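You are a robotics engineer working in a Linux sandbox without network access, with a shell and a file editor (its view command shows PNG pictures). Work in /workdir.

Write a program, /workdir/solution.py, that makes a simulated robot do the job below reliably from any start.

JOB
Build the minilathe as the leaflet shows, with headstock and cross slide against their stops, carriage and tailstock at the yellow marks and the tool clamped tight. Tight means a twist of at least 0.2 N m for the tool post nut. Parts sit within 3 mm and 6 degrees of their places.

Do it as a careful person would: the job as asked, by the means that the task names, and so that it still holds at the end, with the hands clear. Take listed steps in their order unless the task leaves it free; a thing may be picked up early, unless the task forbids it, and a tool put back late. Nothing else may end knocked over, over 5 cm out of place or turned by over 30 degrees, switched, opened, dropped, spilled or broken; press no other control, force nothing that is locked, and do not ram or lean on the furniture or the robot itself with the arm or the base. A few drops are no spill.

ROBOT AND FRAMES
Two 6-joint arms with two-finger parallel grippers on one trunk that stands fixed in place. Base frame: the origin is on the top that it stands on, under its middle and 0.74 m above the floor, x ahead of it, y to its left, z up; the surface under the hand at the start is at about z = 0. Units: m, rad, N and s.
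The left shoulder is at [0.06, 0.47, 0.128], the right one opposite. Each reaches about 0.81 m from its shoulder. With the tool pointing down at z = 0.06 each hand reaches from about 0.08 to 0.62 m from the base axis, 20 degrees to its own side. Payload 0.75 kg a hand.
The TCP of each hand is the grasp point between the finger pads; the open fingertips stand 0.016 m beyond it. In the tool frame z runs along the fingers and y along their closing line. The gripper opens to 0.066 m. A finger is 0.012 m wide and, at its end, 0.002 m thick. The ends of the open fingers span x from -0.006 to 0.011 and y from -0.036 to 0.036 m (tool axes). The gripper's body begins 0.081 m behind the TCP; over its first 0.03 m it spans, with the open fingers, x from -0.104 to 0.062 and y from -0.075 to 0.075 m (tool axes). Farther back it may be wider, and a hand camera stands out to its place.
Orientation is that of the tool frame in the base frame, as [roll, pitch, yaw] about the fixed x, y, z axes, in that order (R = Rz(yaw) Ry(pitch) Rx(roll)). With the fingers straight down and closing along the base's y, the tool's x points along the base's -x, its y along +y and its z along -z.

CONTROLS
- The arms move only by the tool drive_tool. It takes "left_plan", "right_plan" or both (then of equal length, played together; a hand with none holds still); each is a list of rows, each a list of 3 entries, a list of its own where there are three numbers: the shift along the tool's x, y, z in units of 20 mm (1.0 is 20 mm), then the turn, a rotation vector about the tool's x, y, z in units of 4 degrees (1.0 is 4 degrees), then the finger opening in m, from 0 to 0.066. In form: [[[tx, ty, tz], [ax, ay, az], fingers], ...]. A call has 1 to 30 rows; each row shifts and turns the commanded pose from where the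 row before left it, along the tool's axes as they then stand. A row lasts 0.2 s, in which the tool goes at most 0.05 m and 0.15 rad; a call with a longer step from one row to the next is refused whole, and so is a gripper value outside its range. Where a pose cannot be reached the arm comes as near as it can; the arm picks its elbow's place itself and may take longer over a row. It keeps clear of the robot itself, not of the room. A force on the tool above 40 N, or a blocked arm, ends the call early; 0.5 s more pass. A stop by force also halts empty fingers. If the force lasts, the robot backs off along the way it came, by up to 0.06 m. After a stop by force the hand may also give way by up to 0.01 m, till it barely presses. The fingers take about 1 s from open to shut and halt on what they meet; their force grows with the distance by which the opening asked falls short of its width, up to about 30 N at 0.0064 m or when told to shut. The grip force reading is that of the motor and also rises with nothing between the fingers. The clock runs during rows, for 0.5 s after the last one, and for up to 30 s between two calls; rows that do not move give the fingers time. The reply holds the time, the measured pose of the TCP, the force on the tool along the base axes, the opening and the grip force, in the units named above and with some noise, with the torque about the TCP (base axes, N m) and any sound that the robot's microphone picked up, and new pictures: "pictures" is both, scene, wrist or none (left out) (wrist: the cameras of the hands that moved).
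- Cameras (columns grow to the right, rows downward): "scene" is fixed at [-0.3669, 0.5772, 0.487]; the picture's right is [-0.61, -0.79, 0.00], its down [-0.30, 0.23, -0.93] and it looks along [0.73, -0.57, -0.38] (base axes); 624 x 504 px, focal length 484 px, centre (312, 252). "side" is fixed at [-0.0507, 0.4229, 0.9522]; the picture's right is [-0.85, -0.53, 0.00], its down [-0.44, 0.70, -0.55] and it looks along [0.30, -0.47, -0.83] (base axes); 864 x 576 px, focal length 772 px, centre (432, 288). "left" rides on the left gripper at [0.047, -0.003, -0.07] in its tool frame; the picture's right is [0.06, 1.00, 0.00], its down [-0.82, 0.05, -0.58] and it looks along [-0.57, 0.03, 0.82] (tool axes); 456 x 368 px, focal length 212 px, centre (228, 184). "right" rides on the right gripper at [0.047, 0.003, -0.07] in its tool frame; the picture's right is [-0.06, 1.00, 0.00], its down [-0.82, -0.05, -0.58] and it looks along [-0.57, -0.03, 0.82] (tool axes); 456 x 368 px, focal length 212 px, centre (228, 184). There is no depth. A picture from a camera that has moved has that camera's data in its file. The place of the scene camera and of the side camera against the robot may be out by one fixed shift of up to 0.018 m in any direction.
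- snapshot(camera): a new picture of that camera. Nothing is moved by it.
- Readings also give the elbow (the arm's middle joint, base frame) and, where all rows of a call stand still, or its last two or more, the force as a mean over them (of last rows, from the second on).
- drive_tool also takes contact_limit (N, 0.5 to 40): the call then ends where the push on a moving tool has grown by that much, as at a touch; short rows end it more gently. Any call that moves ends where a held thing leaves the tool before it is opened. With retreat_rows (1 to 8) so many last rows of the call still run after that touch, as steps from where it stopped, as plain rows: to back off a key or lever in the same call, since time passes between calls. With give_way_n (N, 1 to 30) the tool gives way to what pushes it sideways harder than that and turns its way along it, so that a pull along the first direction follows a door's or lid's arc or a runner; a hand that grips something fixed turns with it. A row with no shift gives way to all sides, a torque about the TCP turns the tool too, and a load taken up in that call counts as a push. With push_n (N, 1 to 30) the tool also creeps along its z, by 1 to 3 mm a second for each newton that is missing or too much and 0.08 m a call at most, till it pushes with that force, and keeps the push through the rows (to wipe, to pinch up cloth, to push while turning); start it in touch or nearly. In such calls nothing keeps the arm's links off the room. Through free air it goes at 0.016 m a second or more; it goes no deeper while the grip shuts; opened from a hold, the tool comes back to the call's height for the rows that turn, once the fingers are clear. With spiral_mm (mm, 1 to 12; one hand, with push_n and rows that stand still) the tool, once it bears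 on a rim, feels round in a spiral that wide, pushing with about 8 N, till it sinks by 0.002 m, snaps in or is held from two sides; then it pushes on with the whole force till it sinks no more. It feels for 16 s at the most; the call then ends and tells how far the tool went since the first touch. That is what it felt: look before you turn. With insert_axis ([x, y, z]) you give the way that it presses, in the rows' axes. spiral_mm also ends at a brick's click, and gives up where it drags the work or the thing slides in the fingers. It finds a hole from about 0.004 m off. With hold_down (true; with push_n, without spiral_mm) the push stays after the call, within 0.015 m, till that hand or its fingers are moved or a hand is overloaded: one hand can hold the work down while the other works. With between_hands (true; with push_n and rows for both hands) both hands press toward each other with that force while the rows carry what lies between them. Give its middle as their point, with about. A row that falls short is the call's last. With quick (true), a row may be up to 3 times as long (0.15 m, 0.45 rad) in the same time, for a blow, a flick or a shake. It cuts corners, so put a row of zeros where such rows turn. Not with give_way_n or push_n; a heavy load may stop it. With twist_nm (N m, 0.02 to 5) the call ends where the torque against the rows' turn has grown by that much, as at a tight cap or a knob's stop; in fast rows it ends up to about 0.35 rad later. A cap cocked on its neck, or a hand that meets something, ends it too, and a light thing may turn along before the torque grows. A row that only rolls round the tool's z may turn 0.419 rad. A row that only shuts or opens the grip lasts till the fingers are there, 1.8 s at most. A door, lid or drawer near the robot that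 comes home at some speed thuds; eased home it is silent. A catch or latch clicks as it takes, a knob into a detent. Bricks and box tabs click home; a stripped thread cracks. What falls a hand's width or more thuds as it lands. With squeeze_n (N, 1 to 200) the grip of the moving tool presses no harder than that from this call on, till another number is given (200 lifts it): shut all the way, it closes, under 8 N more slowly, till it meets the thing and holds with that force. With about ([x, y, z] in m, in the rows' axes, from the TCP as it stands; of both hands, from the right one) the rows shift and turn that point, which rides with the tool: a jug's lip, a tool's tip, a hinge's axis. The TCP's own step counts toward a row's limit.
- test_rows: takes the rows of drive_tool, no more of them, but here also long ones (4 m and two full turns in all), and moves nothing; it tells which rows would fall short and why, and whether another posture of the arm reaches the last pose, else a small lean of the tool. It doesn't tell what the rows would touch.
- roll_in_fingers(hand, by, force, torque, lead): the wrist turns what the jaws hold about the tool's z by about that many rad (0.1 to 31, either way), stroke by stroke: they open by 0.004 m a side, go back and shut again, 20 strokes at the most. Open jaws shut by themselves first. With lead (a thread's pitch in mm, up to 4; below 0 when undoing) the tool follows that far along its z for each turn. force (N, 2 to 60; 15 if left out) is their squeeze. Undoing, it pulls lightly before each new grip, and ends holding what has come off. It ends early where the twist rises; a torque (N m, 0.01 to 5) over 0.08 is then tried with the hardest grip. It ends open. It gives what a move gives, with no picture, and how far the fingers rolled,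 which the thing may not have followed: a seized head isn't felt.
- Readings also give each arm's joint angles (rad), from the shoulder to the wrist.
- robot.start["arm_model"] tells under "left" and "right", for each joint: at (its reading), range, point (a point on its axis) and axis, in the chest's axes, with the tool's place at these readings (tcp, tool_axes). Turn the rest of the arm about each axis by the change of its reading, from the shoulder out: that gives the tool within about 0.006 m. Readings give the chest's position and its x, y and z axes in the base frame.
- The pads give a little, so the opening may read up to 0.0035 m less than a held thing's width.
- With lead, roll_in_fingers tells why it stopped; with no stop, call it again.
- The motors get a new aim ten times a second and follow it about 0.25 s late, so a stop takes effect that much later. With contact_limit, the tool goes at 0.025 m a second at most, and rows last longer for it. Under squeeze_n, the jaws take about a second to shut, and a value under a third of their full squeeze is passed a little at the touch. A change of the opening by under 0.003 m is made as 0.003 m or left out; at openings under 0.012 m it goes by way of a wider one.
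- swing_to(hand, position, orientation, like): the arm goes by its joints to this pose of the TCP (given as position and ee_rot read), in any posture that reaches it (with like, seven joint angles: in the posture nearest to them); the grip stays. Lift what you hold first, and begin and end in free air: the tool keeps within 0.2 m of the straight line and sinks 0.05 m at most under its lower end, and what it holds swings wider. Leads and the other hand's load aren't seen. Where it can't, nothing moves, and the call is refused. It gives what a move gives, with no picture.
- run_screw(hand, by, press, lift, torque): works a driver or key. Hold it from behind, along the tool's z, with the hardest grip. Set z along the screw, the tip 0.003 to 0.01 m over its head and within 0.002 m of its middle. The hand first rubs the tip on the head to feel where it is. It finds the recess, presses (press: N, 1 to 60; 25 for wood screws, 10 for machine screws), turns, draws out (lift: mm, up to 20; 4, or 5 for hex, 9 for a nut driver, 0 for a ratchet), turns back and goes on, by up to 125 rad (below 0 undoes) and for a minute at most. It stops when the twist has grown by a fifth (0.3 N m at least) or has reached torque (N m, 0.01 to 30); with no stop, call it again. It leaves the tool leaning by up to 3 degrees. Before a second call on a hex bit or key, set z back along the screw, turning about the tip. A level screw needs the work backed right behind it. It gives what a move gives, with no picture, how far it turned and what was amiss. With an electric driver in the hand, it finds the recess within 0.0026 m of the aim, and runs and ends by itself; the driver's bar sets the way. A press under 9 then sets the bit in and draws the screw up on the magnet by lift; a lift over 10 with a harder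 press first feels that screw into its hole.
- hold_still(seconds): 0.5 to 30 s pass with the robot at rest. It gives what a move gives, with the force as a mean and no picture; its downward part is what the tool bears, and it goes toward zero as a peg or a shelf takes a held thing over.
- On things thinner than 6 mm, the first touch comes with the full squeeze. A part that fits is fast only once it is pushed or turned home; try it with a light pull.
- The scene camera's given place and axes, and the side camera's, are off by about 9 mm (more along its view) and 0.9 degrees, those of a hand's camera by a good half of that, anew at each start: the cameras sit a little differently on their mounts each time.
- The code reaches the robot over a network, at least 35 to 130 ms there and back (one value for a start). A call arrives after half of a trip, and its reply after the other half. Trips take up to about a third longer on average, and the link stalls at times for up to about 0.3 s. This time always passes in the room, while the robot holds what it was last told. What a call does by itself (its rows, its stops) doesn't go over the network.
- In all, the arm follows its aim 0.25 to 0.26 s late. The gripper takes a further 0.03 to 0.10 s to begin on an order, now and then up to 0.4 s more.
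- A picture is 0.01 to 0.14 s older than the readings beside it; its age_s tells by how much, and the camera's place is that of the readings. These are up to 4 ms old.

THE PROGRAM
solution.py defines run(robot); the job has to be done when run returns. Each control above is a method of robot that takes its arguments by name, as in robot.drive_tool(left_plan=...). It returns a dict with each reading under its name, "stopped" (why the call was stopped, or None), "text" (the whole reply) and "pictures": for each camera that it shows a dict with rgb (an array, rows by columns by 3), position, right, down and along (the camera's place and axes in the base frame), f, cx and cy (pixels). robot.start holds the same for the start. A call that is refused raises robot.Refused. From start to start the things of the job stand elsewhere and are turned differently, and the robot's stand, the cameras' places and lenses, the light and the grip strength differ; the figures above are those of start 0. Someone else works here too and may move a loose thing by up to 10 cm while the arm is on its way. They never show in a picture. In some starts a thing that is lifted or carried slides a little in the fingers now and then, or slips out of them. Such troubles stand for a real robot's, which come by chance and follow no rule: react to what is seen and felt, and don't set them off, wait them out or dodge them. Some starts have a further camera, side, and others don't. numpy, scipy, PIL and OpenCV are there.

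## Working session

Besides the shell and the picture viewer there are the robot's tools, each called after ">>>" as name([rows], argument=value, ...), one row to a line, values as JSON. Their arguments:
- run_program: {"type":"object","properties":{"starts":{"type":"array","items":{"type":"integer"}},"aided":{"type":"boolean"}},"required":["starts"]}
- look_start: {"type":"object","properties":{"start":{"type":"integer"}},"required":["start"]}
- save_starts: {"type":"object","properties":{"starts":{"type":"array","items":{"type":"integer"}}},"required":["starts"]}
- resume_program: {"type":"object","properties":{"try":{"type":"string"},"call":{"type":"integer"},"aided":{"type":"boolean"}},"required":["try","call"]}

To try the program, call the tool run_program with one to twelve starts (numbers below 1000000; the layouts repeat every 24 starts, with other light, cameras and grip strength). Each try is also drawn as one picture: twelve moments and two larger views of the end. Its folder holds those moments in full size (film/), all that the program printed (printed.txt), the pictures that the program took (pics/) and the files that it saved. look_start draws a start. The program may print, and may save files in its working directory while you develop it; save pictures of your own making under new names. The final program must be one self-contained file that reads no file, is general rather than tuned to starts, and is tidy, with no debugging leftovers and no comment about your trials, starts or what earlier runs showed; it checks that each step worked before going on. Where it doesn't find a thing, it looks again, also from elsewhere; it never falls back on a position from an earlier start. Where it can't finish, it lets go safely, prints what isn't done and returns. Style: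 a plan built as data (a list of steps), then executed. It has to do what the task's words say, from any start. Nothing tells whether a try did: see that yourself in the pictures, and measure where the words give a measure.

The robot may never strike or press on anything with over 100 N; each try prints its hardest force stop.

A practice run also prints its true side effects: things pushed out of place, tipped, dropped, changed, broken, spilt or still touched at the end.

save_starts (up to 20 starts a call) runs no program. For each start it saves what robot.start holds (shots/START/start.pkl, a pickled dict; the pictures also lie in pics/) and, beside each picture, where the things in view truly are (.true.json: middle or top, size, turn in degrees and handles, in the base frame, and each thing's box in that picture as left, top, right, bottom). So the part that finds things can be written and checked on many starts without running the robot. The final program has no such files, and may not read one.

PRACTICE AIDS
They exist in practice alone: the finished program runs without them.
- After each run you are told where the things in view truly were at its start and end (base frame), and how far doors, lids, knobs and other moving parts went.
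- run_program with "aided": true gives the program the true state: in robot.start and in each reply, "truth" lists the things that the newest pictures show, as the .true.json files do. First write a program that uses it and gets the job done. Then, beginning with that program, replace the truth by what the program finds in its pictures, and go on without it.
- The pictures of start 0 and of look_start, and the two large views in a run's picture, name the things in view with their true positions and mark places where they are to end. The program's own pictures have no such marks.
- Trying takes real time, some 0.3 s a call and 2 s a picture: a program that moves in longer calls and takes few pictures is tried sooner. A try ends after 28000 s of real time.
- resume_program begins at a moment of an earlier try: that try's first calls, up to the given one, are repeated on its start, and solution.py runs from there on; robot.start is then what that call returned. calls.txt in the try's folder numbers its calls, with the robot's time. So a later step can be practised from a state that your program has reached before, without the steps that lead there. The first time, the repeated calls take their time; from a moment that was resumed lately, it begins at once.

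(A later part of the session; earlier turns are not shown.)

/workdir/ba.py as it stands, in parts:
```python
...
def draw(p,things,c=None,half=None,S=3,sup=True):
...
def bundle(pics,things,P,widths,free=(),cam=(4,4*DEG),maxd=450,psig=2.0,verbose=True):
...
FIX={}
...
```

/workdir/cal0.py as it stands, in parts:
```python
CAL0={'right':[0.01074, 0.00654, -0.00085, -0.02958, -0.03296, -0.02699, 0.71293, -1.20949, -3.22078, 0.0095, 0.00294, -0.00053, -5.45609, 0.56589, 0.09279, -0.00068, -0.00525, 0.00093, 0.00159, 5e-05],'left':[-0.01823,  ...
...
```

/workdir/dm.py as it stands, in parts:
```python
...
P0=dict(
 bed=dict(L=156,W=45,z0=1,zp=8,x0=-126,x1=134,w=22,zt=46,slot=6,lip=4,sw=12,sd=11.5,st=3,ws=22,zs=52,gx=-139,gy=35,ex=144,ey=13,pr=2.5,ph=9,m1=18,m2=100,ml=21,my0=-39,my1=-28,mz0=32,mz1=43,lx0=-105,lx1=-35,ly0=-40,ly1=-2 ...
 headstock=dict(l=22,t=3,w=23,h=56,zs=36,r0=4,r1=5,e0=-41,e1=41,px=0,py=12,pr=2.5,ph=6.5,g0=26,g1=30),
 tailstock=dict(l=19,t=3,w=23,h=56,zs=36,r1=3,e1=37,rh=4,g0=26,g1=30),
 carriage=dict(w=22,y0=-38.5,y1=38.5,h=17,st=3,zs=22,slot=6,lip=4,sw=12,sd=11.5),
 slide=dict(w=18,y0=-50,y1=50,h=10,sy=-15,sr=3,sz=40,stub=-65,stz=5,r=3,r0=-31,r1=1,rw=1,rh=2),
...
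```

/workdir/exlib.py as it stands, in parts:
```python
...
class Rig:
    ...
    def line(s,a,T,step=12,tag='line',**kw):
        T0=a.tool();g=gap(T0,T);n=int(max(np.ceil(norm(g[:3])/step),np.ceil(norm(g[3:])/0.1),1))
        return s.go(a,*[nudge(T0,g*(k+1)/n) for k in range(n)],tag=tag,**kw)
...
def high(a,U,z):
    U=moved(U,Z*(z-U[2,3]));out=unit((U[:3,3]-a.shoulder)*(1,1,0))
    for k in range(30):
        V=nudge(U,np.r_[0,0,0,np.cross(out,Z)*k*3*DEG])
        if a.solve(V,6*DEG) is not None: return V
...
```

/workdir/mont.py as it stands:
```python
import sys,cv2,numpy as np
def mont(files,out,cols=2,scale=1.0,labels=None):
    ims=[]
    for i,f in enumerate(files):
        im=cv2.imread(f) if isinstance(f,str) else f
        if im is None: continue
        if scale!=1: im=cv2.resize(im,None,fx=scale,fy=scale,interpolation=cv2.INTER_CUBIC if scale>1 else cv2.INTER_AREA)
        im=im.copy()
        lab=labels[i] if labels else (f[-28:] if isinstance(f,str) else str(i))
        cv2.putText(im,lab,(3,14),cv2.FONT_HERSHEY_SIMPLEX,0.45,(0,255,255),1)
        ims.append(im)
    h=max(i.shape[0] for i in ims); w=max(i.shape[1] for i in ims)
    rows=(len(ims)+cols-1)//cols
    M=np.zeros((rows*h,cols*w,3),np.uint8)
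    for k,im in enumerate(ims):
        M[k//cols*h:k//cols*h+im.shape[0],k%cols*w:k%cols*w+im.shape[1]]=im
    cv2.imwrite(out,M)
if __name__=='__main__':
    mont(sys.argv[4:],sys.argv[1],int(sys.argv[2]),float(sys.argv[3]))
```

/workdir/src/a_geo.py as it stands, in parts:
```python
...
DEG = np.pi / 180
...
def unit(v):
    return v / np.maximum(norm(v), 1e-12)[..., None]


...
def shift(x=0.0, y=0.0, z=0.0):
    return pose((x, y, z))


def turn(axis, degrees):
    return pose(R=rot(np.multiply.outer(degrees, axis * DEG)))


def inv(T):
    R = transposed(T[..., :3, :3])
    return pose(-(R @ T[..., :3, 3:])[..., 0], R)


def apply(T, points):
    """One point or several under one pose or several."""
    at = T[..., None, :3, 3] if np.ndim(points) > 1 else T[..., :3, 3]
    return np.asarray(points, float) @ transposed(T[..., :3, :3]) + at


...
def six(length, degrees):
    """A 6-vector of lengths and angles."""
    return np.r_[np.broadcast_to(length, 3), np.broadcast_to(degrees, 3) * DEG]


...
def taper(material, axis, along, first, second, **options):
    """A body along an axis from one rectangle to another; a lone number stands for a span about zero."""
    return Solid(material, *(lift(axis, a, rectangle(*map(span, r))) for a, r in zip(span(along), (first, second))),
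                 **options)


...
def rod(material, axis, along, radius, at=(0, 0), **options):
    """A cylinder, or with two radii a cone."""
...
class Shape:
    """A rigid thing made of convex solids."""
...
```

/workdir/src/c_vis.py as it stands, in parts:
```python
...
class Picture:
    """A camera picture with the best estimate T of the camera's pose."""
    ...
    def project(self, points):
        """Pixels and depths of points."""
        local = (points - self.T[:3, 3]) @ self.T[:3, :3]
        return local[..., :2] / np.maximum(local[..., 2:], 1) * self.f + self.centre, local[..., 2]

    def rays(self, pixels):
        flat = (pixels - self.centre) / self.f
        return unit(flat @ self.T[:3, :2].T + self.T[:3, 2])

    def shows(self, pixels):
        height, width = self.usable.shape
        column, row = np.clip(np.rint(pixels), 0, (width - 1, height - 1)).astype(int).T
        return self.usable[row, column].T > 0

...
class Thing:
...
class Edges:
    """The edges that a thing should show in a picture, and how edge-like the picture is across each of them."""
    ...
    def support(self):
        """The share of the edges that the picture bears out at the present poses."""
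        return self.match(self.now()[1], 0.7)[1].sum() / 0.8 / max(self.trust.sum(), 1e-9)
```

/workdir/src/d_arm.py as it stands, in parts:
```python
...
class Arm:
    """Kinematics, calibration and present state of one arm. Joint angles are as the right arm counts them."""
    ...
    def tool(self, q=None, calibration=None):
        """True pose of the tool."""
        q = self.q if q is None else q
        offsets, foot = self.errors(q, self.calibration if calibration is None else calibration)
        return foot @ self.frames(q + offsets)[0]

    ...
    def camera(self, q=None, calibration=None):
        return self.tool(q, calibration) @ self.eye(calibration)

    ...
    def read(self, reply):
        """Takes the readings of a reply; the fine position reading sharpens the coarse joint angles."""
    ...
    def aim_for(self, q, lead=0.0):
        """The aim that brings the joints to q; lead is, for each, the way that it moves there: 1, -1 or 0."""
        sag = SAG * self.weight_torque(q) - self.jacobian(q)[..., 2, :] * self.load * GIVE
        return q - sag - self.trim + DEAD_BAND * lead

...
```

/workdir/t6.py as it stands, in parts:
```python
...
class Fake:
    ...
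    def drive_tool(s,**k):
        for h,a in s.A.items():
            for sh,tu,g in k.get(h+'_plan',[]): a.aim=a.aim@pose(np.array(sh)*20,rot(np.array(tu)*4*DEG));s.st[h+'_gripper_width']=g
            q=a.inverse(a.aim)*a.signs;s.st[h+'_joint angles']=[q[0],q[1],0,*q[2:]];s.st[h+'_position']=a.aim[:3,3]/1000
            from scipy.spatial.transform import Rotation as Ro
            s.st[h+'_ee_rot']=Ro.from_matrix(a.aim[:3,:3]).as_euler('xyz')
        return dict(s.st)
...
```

View /workdir/v/a.png

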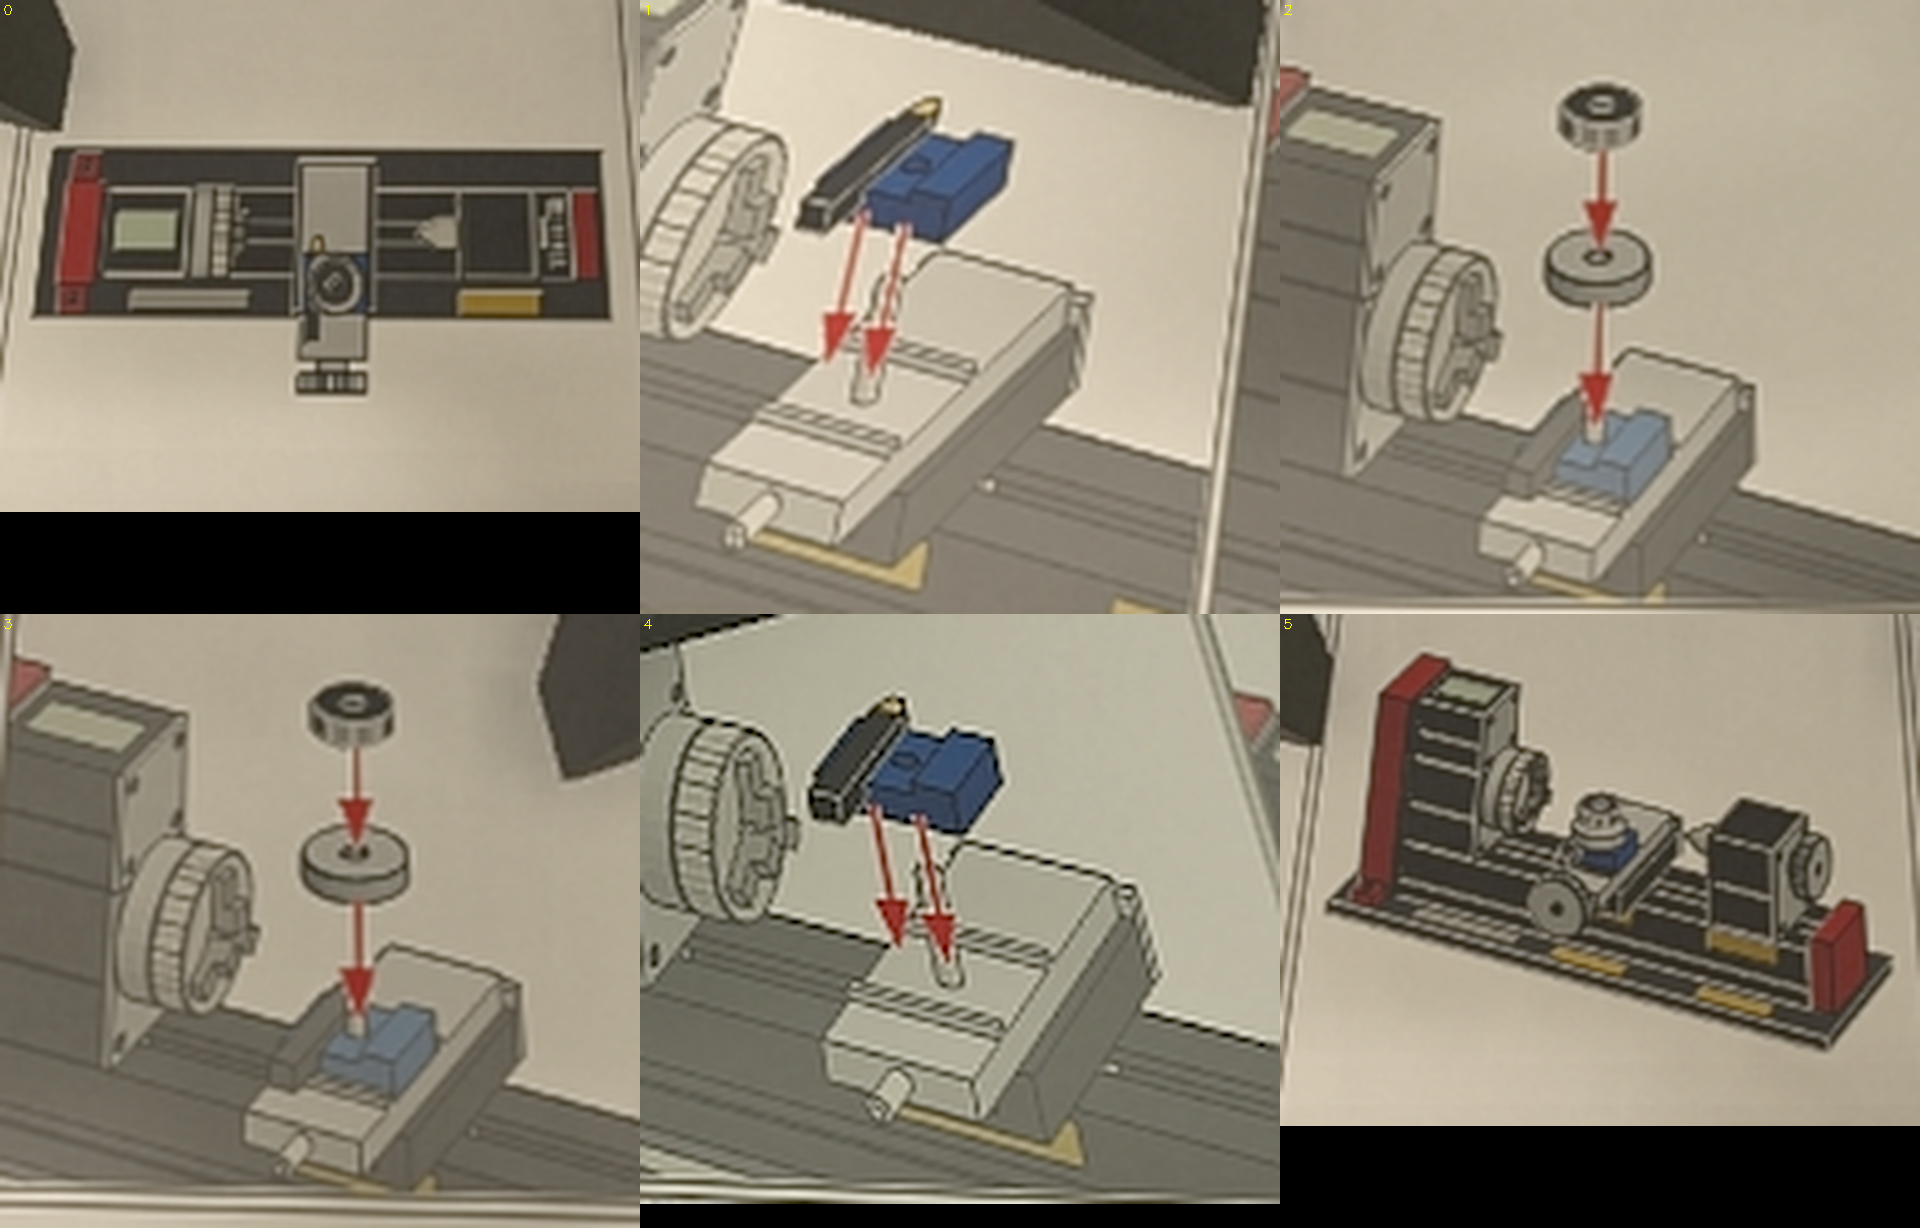

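```bash
cd /workdir && cat > exp9.py <<'EOF'

import pickle
from scipy.spatial.transform import Rotation as Ro
DOWN=turn(Y,180)
def run(robot):
    A={h:Arm(h,robot.start) for h in('left','right')};LOG=[]
    for h,a in A.items(): a.calibration=np.array(CAL0[h])
    def go(a,q,pic=None):
        rows,path=a.rows([a.aim_for(q)]*3)
        for i in range(0,len(rows),30): r=robot.drive_tool(**{a.name+'_plan':rows[i:i+30]},**(dict(pictures='wrist') if pic and i+30>=len(rows) else {}))
        a.aim=path[-1];a.read(r)
        if r['stopped'] or 'out of reach' in r['text']: print(r['stopped'],r['text'][-300:]);a.aim=a.q
        if pic: LOG.append(dict(r,hand=a.name,T=a.camera()))
    a=A['right']
    for q in QS: go(a,np.array(q),True)
    pickle.dump(LOG,open('log.pkl','wb'))
EOF
cat > t14.py <<'EOF'
from src.d_arm import *
from src.c_vis import *
import pickle,json
exec(open('cal0.py').read())
st=pickle.load(open('shots/0/start.pkl','rb'));a=Arm('right',st);a.calibration=np.array(CAL0['right'])
# leaflet plane
b=np.array([555,0,0.]);t=np.array([683,0,287.]);up=unit(t-b);n=np.cross(up,Y);n*=-np.sign(n[0])
for f,px in(('008_right',(243,115)),('010_right',(365,110)),('010_right',(237,85))):
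    d=json.load(open(f'runs/004_start0/pics/{f}.json'));d=d.get('camera',d);print(d if f=='008_right' else '')
    d['rgb']=np.zeros((368,456,3));p=Picture(d);r=p.rays(np.array(px,float));e=p.T[:3,3];s=((b-e)@n)/(r@n);print(e+s*r,s)
EOF
python3 t14.py
```

```text
{'position': [0.4564, -0.2281, 0.1061], 'right': [0.0536, 0.9982, 0.0286], 'down': [0.2306, -0.0402, 0.9722], 'along': [0.9715, -0.0455, -0.2323], 'f': 211.7, 'cx': 228.0, 'cy': 184.0, 'age_s': 0.044}
[ 571.32312524 -222.92243643   36.59950737] 134.40405631916207

[605.98513887 -65.45334758 114.31824107] 155.74591720880258

[ 598.77764711 -140.63743427   98.15769313] 137.9378716497256
```

```bash
cd /workdir && cat > t14.py <<'EOF'
import cv2,numpy as np
from mont import mont
S=8
ref=cv2.imread('runs/004_start0/pics/008_right.png')
# bed corners in the 640px zoom -> source pixels
z=np.array([(55,150),(602,152),(610,320),(33,316)],float);src=np.c_[170+150-z[:,0]*150/640-.5,50+120-z[:,1]*150/640-.5]
dst=np.array([(-156,45),(156,45),(156,-45),(-156,-45)],float);W,H=340*5,170*5
to=lambda p:np.c_[(p[:,0]+170)*5,(65-p[:,1])*5]
Hm=cv2.getPerspectiveTransform(src.astype('f4'),to(dst).astype('f4'))
o=cv2.warpPerspective(ref,Hm,(W,H),flags=cv2.INTER_LANCZOS4)
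o=(255*(o/255.)**.7).astype('u1')
for y in range(-90,60,10):
    v=int((65-y)*5);cv2.line(o,(1020,v),(1050,v),(0,0,255),1);cv2.line(o,(720,v),(750,v),(0,0,255),1);cv2.putText(o,str(y),(1055,v+4),0,.45,(0,0,255),1)
for x in range(-150,160,10):
    u=int((x+170)*5);cv2.line(o,(u,60),(u,90),(0,0,255),1);cv2.putText(o,str(x),(u-14,55),0,.35,(0,0,255),1)
cv2.imwrite('v/a.png',o)
EOF
python3 t14.py
```

```text
(no output)
```

View /workdir/v/a.png

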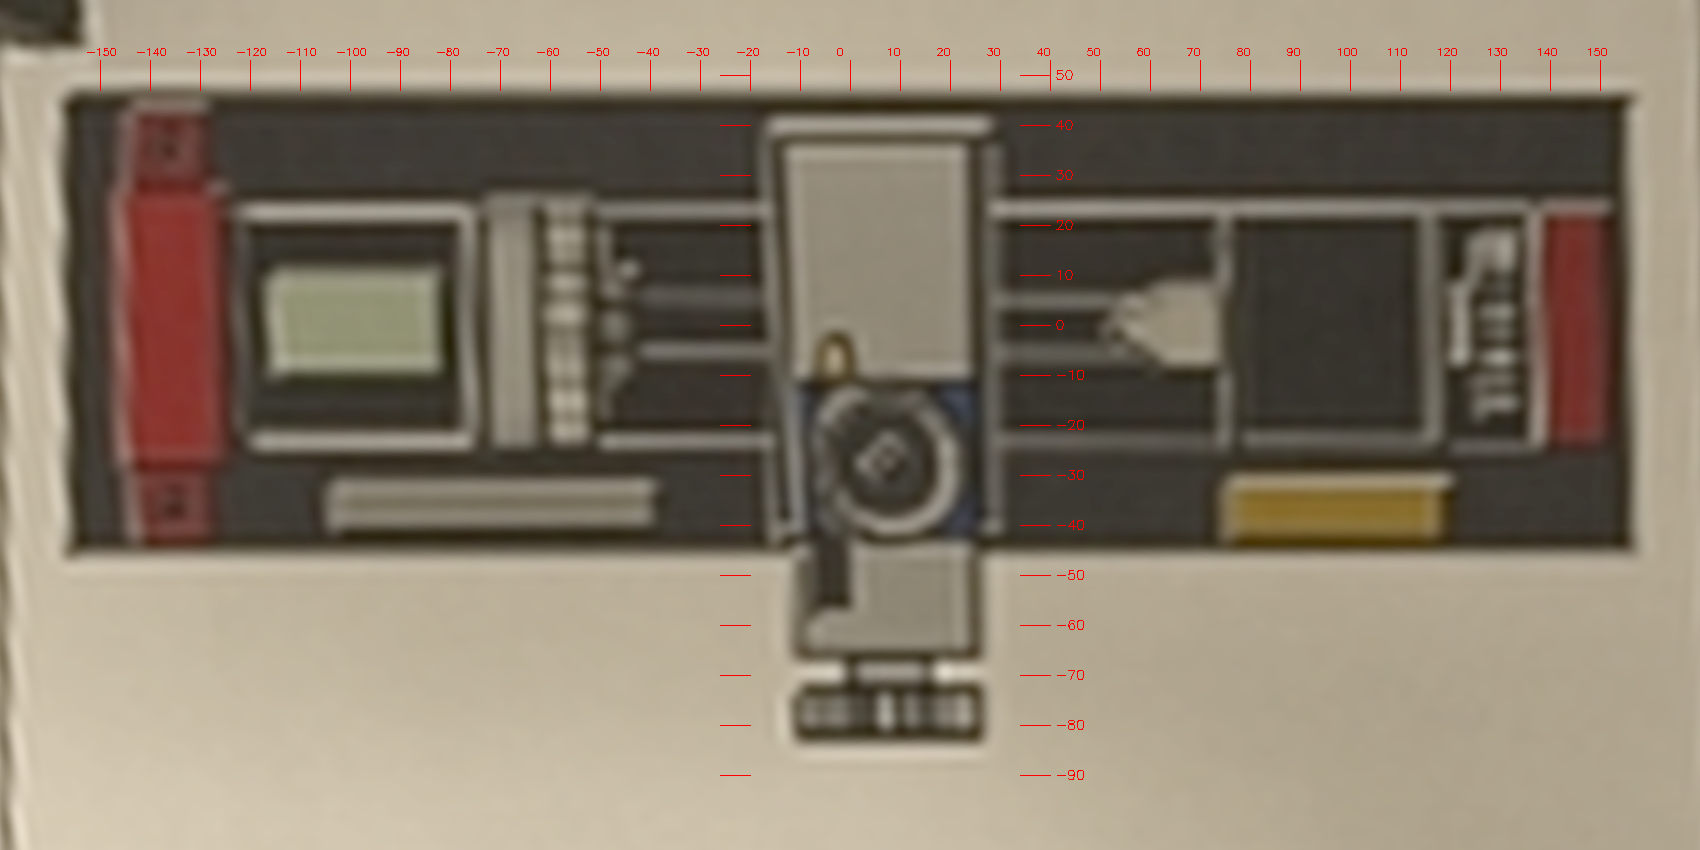

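```bash
cd /workdir
cat > t15.py <<'EOF'
from ba import *
import sys
pics,things,P=pickle.load(open('ba1.pkl','rb'))
for n in ('post','tool','nut','ring','slide','stop','wheel','chuck','gear','centre','tray1','tray2','tray3','carriage'): print(n,' '.join(f'{k}={v:.1f}' for k,v in P[n].items()))
def crops(name,n,half,which=0):
    t=[t for t in things if t.name==name][which];c=apply(t.T,t.shape.centre)
    ps=[p for p in pics if p.shows(p.project(c)[0][None])[0] and p.project(c)[1]>0];ps.sort(key=lambda p:p.project(c)[1])
    out=[]
    for p in ps[:n]:
        u,d=p.project(c);h=int(half*p.f/d);u=u.astype(int);im=cv2.copyMakeBorder(p.rgb[...,::-1],300,300,300,300,0)[u[1]+300-h:u[1]+300+h,u[0]+300-h:u[0]+300+h][::-1,::-1]
        out.append((255*(np.clip(cv2.resize(im,(320,320),interpolation=cv2.INTER_CUBIC),0,255)/255)**.6).astype('u1'))
    return out
mont(crops('post',5,28)+crops('nut',3,22)+crops('tool',4,40)+crops('slide',6,70)+crops('chuck',3,36)+crops('stop',3,40),'v/a.png',6)
EOF
OMP_NUM_THREADS=1 python3 t15.py
```

```text
post x0=-17.8 x1=18.0 w=15.0 h=11.8 c0=-14.7 c1=-5.2 cz=3.7 m=7.4 mz=8.7 hr=3.2
tool w=3.8 y0=-27.1 y1=18.6 y2=26.6 tw=1.8
nut r=12.7 h=12.6 b=3.1
ring r=15.9 h=7.5 b=3.3
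slide w=17.6 y0=-50.7 y1=48.5 h=9.7 sy=-13.1 sr=2.8 sz=38.6 stub=-64.9 stz=4.4 r=3.0 r0=-30.3 r1=3.7 rw=1.0 rh=2.0
stop t=6.8 w=22.8 h=41.5
wheel r=17.5 t=9.4 hr=7.9 hl=5.8 b=3.3
chuck r=23.9 t=11.2 r2=23.8 t2=21.1 b=6.4
gear r=22.7 t=9.9 hr=7.8 hl=4.6 b=4.2
centre r=4.9 l=28.8 R=7.9 l2=41.0 l3=52.3
tray1 a=120.3 b=100.3 h=11.6
tray2 a=120.0 b=100.5 h=11.2
tray3 a=32.3 b=124.8 h=11.4
carriage w=21.9 y0=-38.4 y1=37.5 h=15.7 st=3.5 zs=21.7 slot=5.6 lip=4.0 sw=11.7 sd=11.9
```

View /workdir/v/a.png

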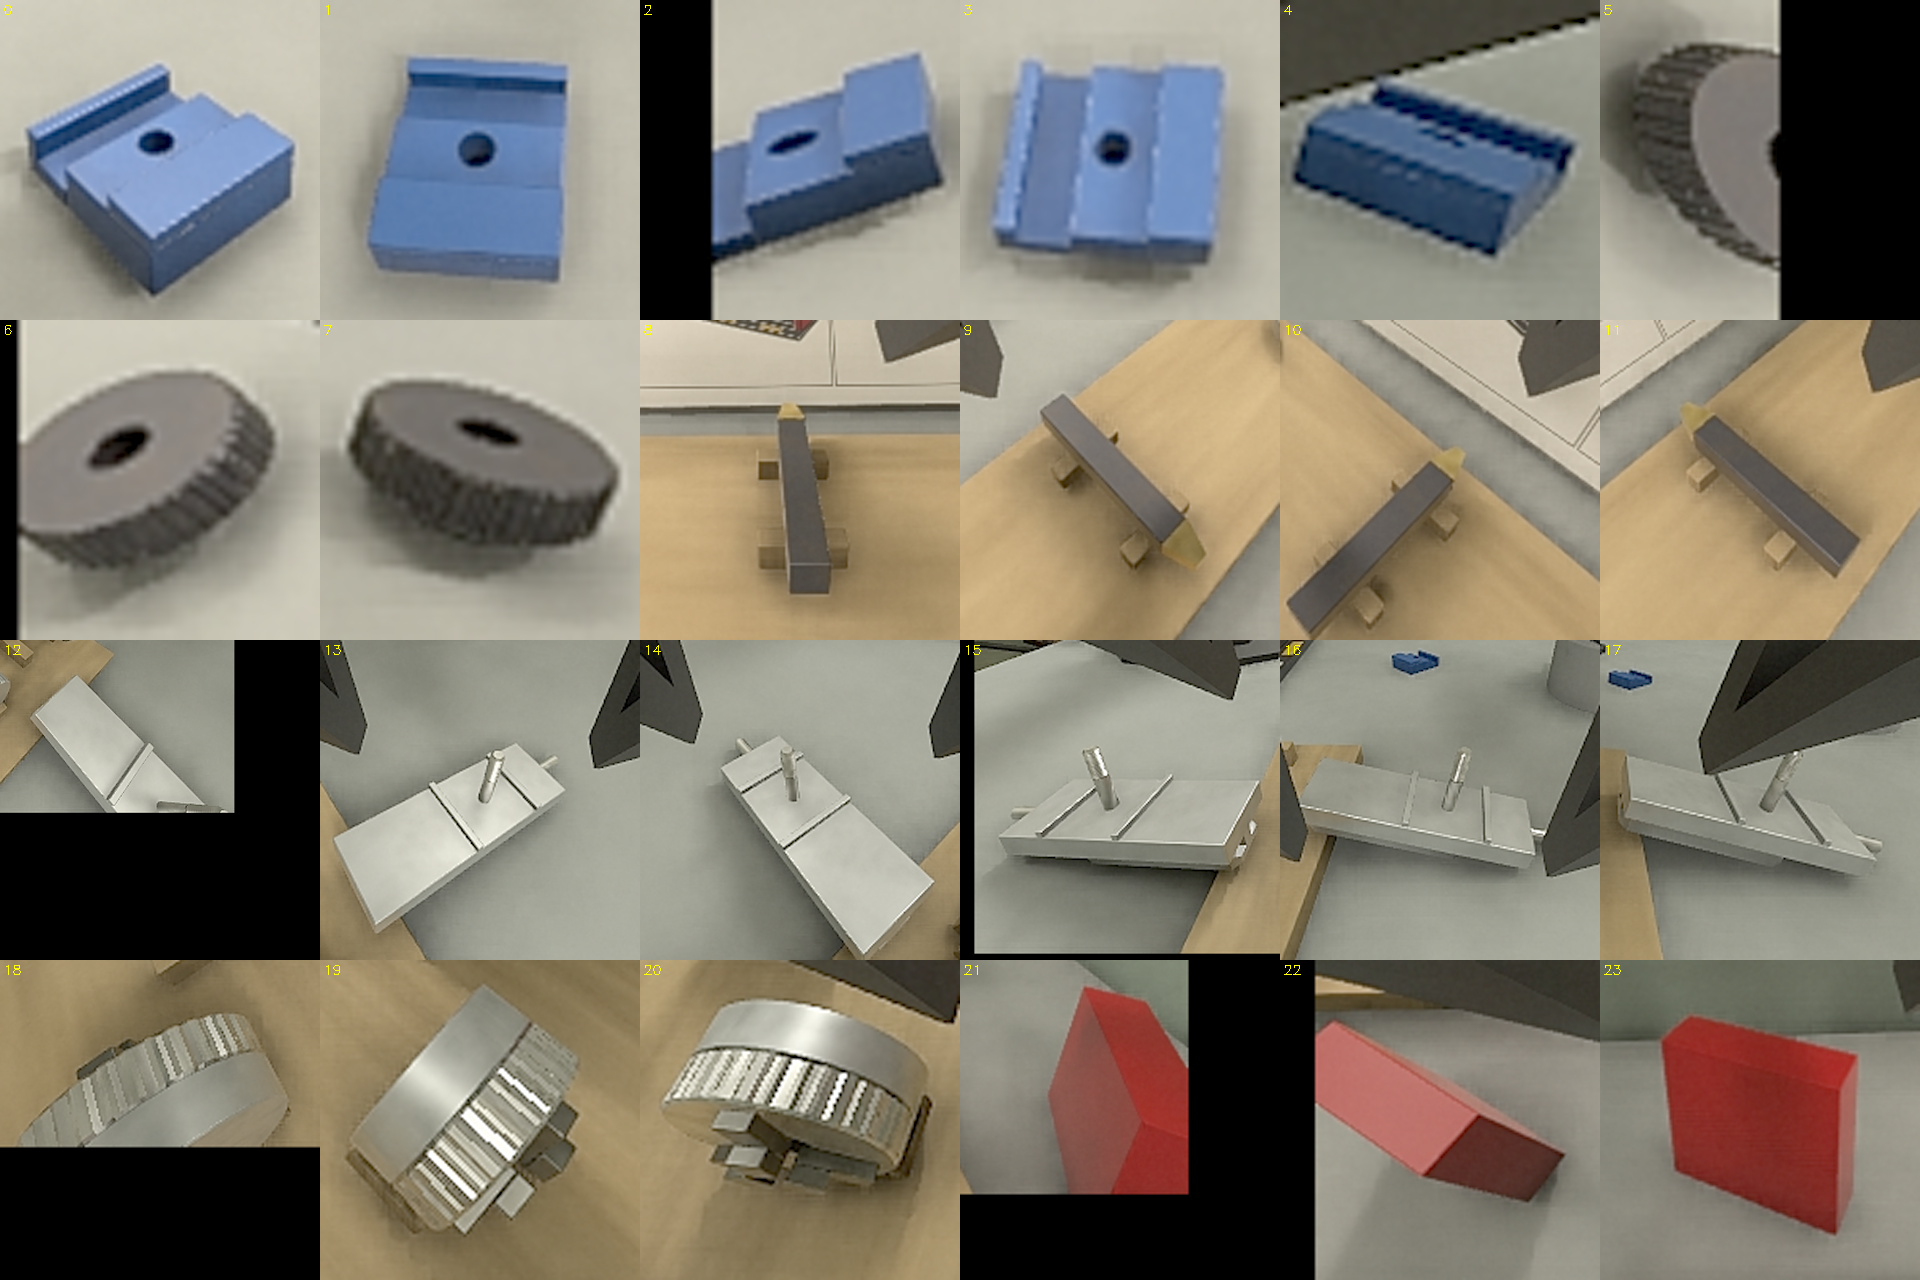

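```bash
cd /workdir && cat > t16.py <<'EOF'
from ba import *
pics,things,P=pickle.load(open('ba1.pkl','rb'))
def ortho(T,a,b,z,S=3):
    g=np.stack(np.meshgrid(np.arange(-a,a,1/S),np.arange(b,-b,-1/S)),-1);pts=apply(T,np.c_[g.reshape(-1,2),np.full(g.size//2,z)])
    acc=0;W=0
    for p in pics:
        u,d=p.project(pts);ok=p.shows(u)&(d>0)
        if ok.mean()<0.05: continue
        v=unit(p.T[:3,3]-pts);w=(ok*v[:,2]**12/np.maximum(d,50)**2).reshape(g.shape[:2])[...,None]
        acc=acc+w*cv2.remap(p.rgb,u.reshape(g.shape).astype('f4'),None,cv2.INTER_LINEAR);W=W+w
    o=(255*(np.clip(acc/(W+1e-30),0,255)/255)**.7).astype('u1')[...,::-1].copy()
    for x in range(-a//20*20+20,a,20): cv2.putText(o,str(x),(int((x+a)*S)-10,25),0,.35,(255,0,0),1);cv2.line(o,(int((x+a)*S),28),(int((x+a)*S),36),(255,0,0))
    for y in range(-b//20*20+20,b,20):
        cv2.putText(o,str(y),(2,int((b-y)*S)+4),0,.35,(255,0,0),1)
        for x in range(-a//20*20+20,a,20): cv2.circle(o,(int((x+a)*S),int((b-y)*S)),1,(255,0,0),-1)
    return o
T={t.name:t for t in things}
mont([ortho(T['tray1'].T,130,130,17),ortho(T['tray2'].T,130,130,17),ortho(T['tray3'].T,50,130,17)],'v/a.png',3)
for t in things:
    for tr in('tray1','tray2','tray3'):
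        L=inv(T[tr].T)@t.T
        if not t.name.startswith('tray') and (abs(L[:2,3])<T[tr].shape.high[:2]).all(): print(tr,t.name,L[:3,3],L[:3,2],L[:3,0])
EOF
OMP_NUM_THREADS=1 python3 t16.py
```

```text
tray2 headstock [31.01 84.09 22.97] [ 0. -0.  1.] [0.46 0.89 0.  ]
tray1 gear [-50.26  52.34  32.69] [-0.  1.  0.] [-0.03  0.   -1.  ]
tray1 motor [119.02 -85.14  11.88] [ 0. -0.  1.] [ 0.1 -1.  -0. ]
tray1 guard [62.86 61.28 11.78] [-0.  0.  1.] [ 0. -1.  0.]
tray1 chuck [-8.15 12.66 34.92] [-0. -1. -0.] [ 0.  0. -1.]
tray2 carriage [-114.53   73.52   22.97] [-0. -0.  1.] [-0.92 -0.4  -0.  ]
tray3 tool [ 0.2  28.13 18.69] [-0.  0.  1.] [-0. -1.  0.]
tray3 ring [  6.62 117.3   11.74] [-0. -0.  1.] [-0.82 -0.57 -0.  ]
tray2 tailstock [ 79.74 -54.62  23.67] [-0. -0.  1.] [ 0. -1. -0.]
tray2 centre [  9.93 -71.64  27.43] [-0.    1.   -0.01] [ 0.01 -0.01 -1.  ]
tray1 wheel [-77.54  -0.22  28.9 ] [-1.   -0.   -0.01] [ 0.01 -0.01 -1.  ]
tray2 wheel [-80.    -4.23  28.94] [ 0.   -1.    0.02] [ 0.01 -0.02 -1.  ]
```

View /workdir/v/a.png

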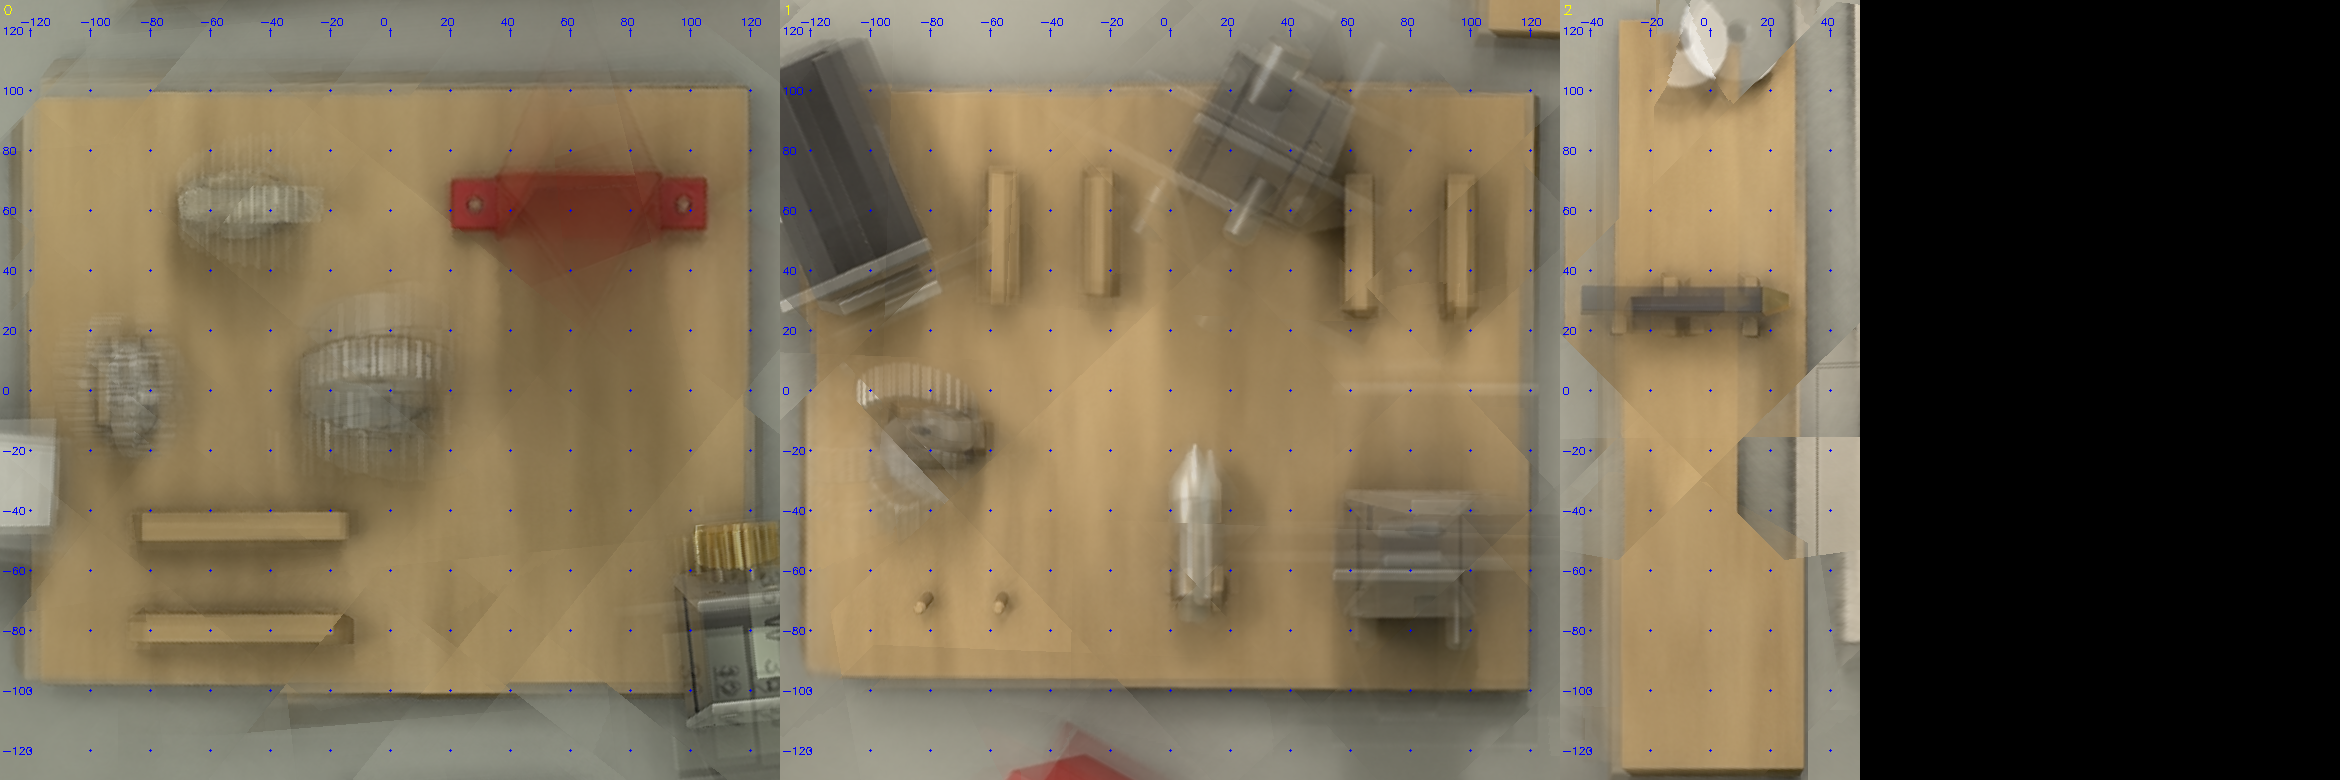

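```bash
cd /workdir && cat > t15.py <<'EOF'
from ba import *
import sys
pics,things,P=pickle.load(open('ba1.pkl','rb'))
for n in ('bed','headstock','tailstock','motor','guard'): print(n,' '.join(f'{k}={v:.1f}' for k,v in P[n].items()))
def crops(name,n,half,which=0,skip=0,off=(0,0,0)):
    t=[t for t in things if t.name==name][which];c=apply(t.T,t.shape.centre+off)
    ps=[p for p in pics if p.shows(p.project(c)[0][None])[0] and p.project(c)[1]>0];ps.sort(key=lambda p:p.project(c)[1]*(1+2*abs(unit(p.T[:3,3]-c)[2])))
    out=[]
    for p in ps[skip:skip+n]:
        u,d=p.project(c);h=int(half*p.f/d);u=u.astype(int);im=cv2.copyMakeBorder(p.rgb[...,::-1],300,300,300,300,0)[u[1]+300-h:u[1]+300+h,u[0]+300-h:u[0]+300+h][::-1,::-1]
        out.append((255*(np.clip(cv2.resize(im,(320,320),interpolation=cv2.INTER_CUBIC),0,255)/255)**.6).astype('u1'))
    return out
L=pickle.load(open('runs/008_start0/log.pkl','rb'))
un=[(255*(cv2.resize(list(L[i]['pictures'].values())[0]['rgb'][40:280,108:348,::-1][::-1,::-1],(320,320))/255)**.6).astype('u1') for i in(18,47,79,111,143,174)]
mont(crops('headstock',2,55)+crops('tailstock',2,50)+crops('motor',2,50)+crops('centre',2,40)+crops('gear',2,35)+crops('wheel',2,30)+un,'v/a.png',6)
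EOF
OMP_NUM_THREADS=1 python3 t15.py
```

```text
bed L=155.7 W=44.8 z0=2.3 zp=10.0 x0=-124.2 x1=135.9 w=22.8 zt=44.0 slot=5.6 lip=4.0 sw=12.0 sd=14.5 st=3.5 ws=22.8 zs=51.8 gx=-136.8 gy=35.5 ex=144.3 ey=13.4 pr=1.7 ph=10.9 m1=6.1 m2=96.1 ml=22.0 my0=-42.0 my1=-29.8 mz0=29.7 mz1=41.0 lx0=-104.0 lx1=-39.9 ly0=-39.4 ly1=-30.3
headstock l=22.2 t=2.6 w=22.7 h=55.4 zs=37.7 r0=3.8 r1=5.9 e0=-40.2 e1=39.7 px=-0.1 py=12.1 pr=2.6 ph=7.4 g0=24.7 g1=30.5
tailstock l=19.1 t=2.7 w=22.6 h=55.2 zs=37.4 r1=2.8 e1=36.4 rh=5.1 g0=24.5 g1=30.5
motor l=22.2 t=2.6 w=21.8 h=39.5 g0=-40.6 g1=-30.5 gr=15.5 gz=18.9 lx=17.1 ly=10.1 s0=16.6 s1=22.3
guard x0=-10.4 x1=10.1 w=27.2 h=130.6 t=2.0 f=42.5 fx0=-8.7 fx1=7.1 fh=7.6 hy=35.0 hr=3.0 hx=-0.9
```

View /workdir/v/a.png

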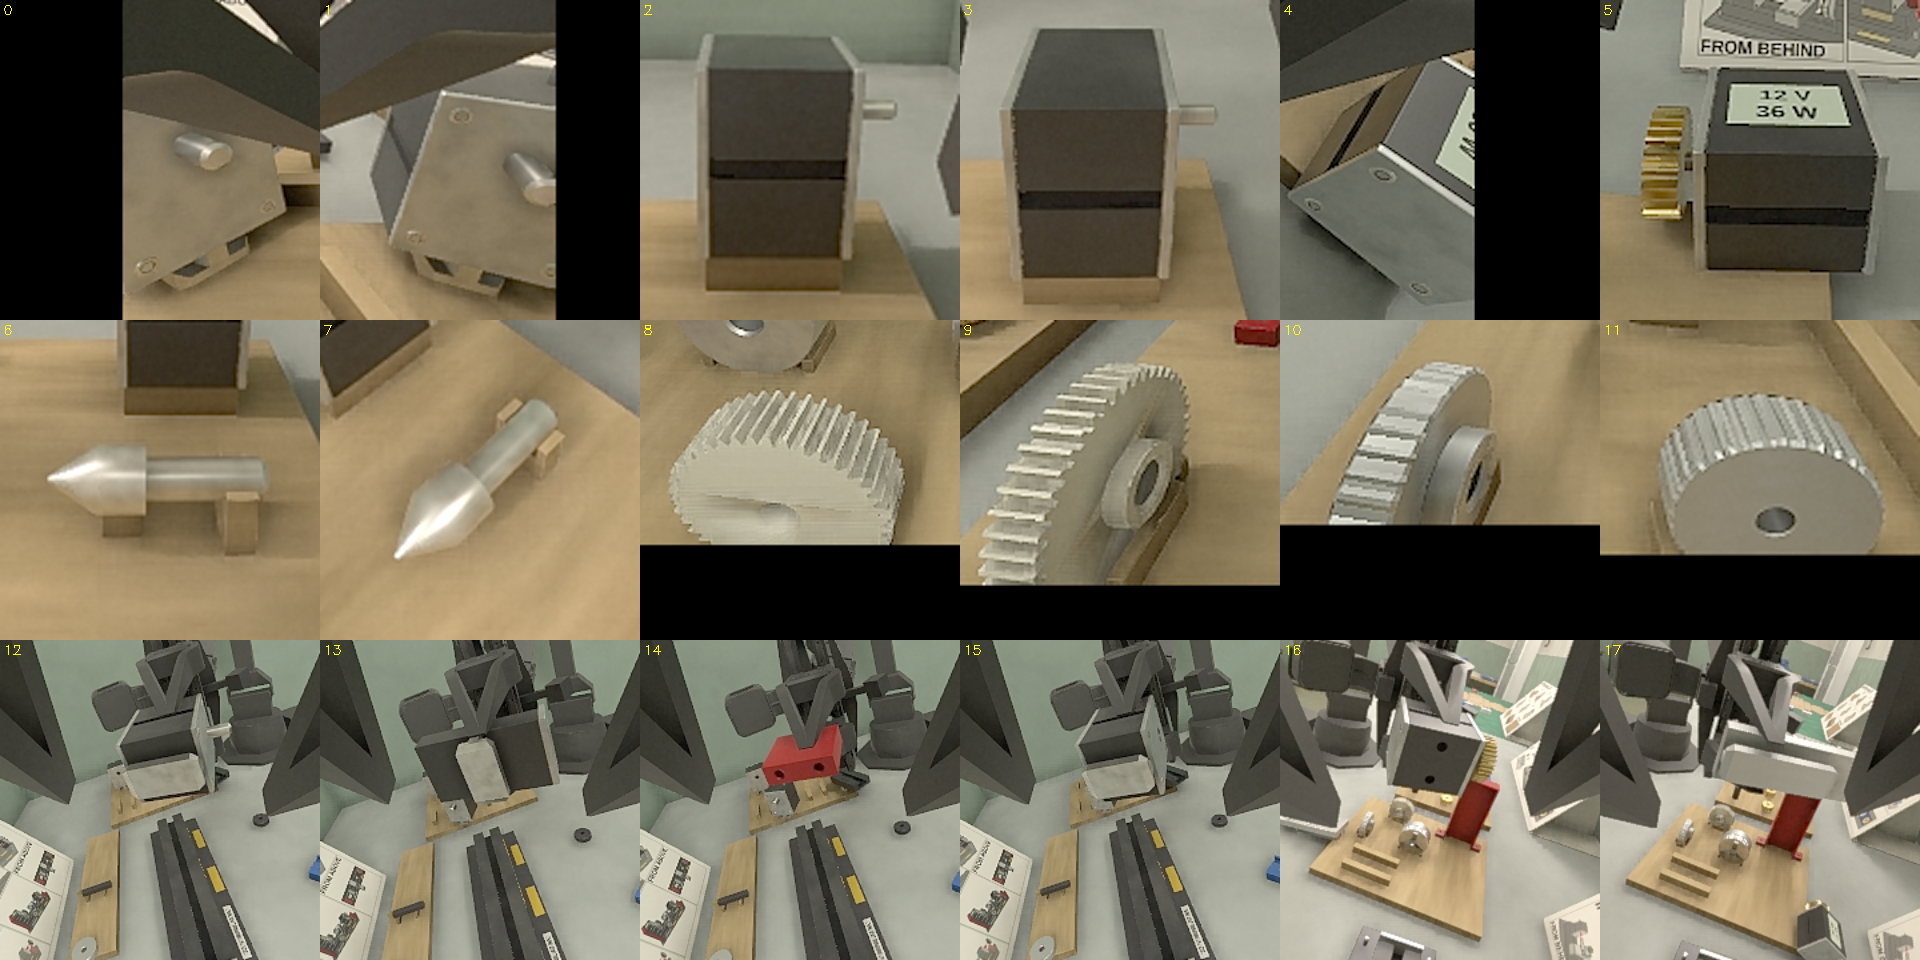

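```bash
cd /workdir && cat > t17.py <<'EOF'
from ba import *
import dm,ba
from src.d_arm import *
from types import SimpleNamespace as S
exec(open('cal0.py').read())
_,_,P=pickle.load(open('ba1.pkl','rb'))
st=pickle.load(open('shots/0/start.pkl','rb'));A={h:Arm(h,st) for h in('left','right')}
for h,a in A.items(): a.calibration=np.array(CAL0[h])
L=pickle.load(open('runs/008_start0/log.pkl','rb'))
old=dm.build
def foot2(p,axis):
    c=(p.fo-p.fw,p.fo+p.fw);n=(p.fo-p.fn,p.fo+p.fn);z=(-p.fz1,-p.fz0)
    return [taper('metal',axis,(p.f0+p.ft,p.f1-p.ft),(c,z),(c,z)),taper('metal',axis,(p.f0,p.f0+p.ft),(n,z),(c,z)),taper('metal',axis,(p.f1-p.ft,p.f1),(c,z),(n,z)),taper('metal',axis,(p.f0+2,p.f1-2),((p.fo-5,p.fo+5),(-p.fz0,0)),((p.fo-5,p.fo+5),(-p.fz0,0)),edges=False)]
def nb(n,p):
    s=list(old(n,p).solids);q=S(**p)
    if 'fo' in p: s=[x for x in s if x.edges or x.corners[:,2].min()>-1]+foot2(q,'y' if n=='slide' else 'x')
    if 'uy' in p: s+=[rod('hole','z',(-.05,0),q.ur,(q.ux,g*q.uy)) for g in(-1,1)]
    return Shape(*s)
ba.build=nb
out=[]
for n,idx,extra in(('headstock',(15,18,21),dict(f0=-22,f1=22)),('carriage',(44,47,50),dict(f0=-21,f1=21)),('stop',(76,79,82),0),('tailstock',(108,111,114),dict(f0=-19,f1=19)),('motor',(140,143,146),0),('slide',(171,174,177),dict(f0=-20,f1=49))):
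    P[n].update(dict(extra,fo=0,fw=11,fn=8,ft=5,fz0=5,fz1=11) if extra else dict(ux=0,uy=12.5,ur=3));P0[n]=dict(P[n])
    FIX[n]=[k for k in P[n] if not(k in('fo','fw','fn','ft','fz0','fz1','f0','f1','ux','uy','ur'))]
    pics=[]
    for i in idx:
        r=L[i];h=list(r['pictures'])[0]
        for a in A.values(): a.read(r)
        o=A['left' if h=='right' else 'right'];p=Picture(r['pictures'][h]);p.T=inv(o.tool())@A[h].camera();p.T0=p.T.copy();pics.append(p)
    best=None
    for flip in(0,180,90,270):
      for dz in(-6,0,6):
       for dx in(-8,0,8):
        t=Thing(n,nb(n,P[n]),None);t.T=shift(dx,0,dz+{'headstock':50,'tailstock':50,'carriage':16,'stop':38,'motor':34,'slide':10}[n])@turn(Z,flip)@turn(Y,180);t.T0=t.T.copy();t.sig=six((8,1,8),(3,12,3))
        for p in pics: p.T=p.T0.copy()
        bundle(pics,[t],P,(6,4,2.5,1.5,1),cam=(.5,.2*DEG),verbose=False);s=sum(Edges(p,t,[t],2).support() for p in pics)
        if best is None or s>best[0]: best=s,t,[p.T for p in pics]
    s,t,Ts=best
    for p,T in zip(pics,Ts): p.T=T
    sd=bundle(pics,[t],P,(2.5,2,1.5,1.5,1,1,.7),free=[n],cam=(.5,.2*DEG),verbose=False,psig=4)
    print(n,round(s/3,2),t.T[:3,3],' '.join(f'{k}={v:.2f}' for k,v in P[n].items() if k not in FIX[n]))
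    out+=[cv2.resize(draw(p,[t],apply(t.T,t.shape.centre),70),(320,320)) for p in pics]
mont(out,'v/a.png',6)
EOF
OMP_NUM_THREADS=1 python3 t17.py
```

```text
headstock 0.91 [-0.46  0.24 43.31] f0=-22.59 f1=22.63 fo=-0.04 fw=11.05 fn=8.30 ft=3.48 fz0=5.37 fz1=11.48
carriage 0.72 [-0.07 -0.36 11.81] f0=-20.05 f1=21.75 fo=1.24 fw=10.97 fn=8.08 ft=3.55 fz0=4.67 fz1=10.93
stop 0.88 [-1.02  0.19 28.97] ux=0.13 uy=13.08 ur=2.94
tailstock 0.92 [-1.74  0.16 44.93] f0=-19.31 f1=19.32 fo=-0.02 fw=10.99 fn=8.49 ft=3.36 fz0=5.30 fz1=11.55
motor 0.91 [-1.09  0.32 27.51] ux=-0.00 uy=12.09 ur=3.03
slide 0.7 [-1.3   0.18 10.33] f0=-21.96 f1=50.58 fo=-0.01 fw=12.67 fn=9.37 ft=3.35 fz0=9.19 fz1=9.28
```

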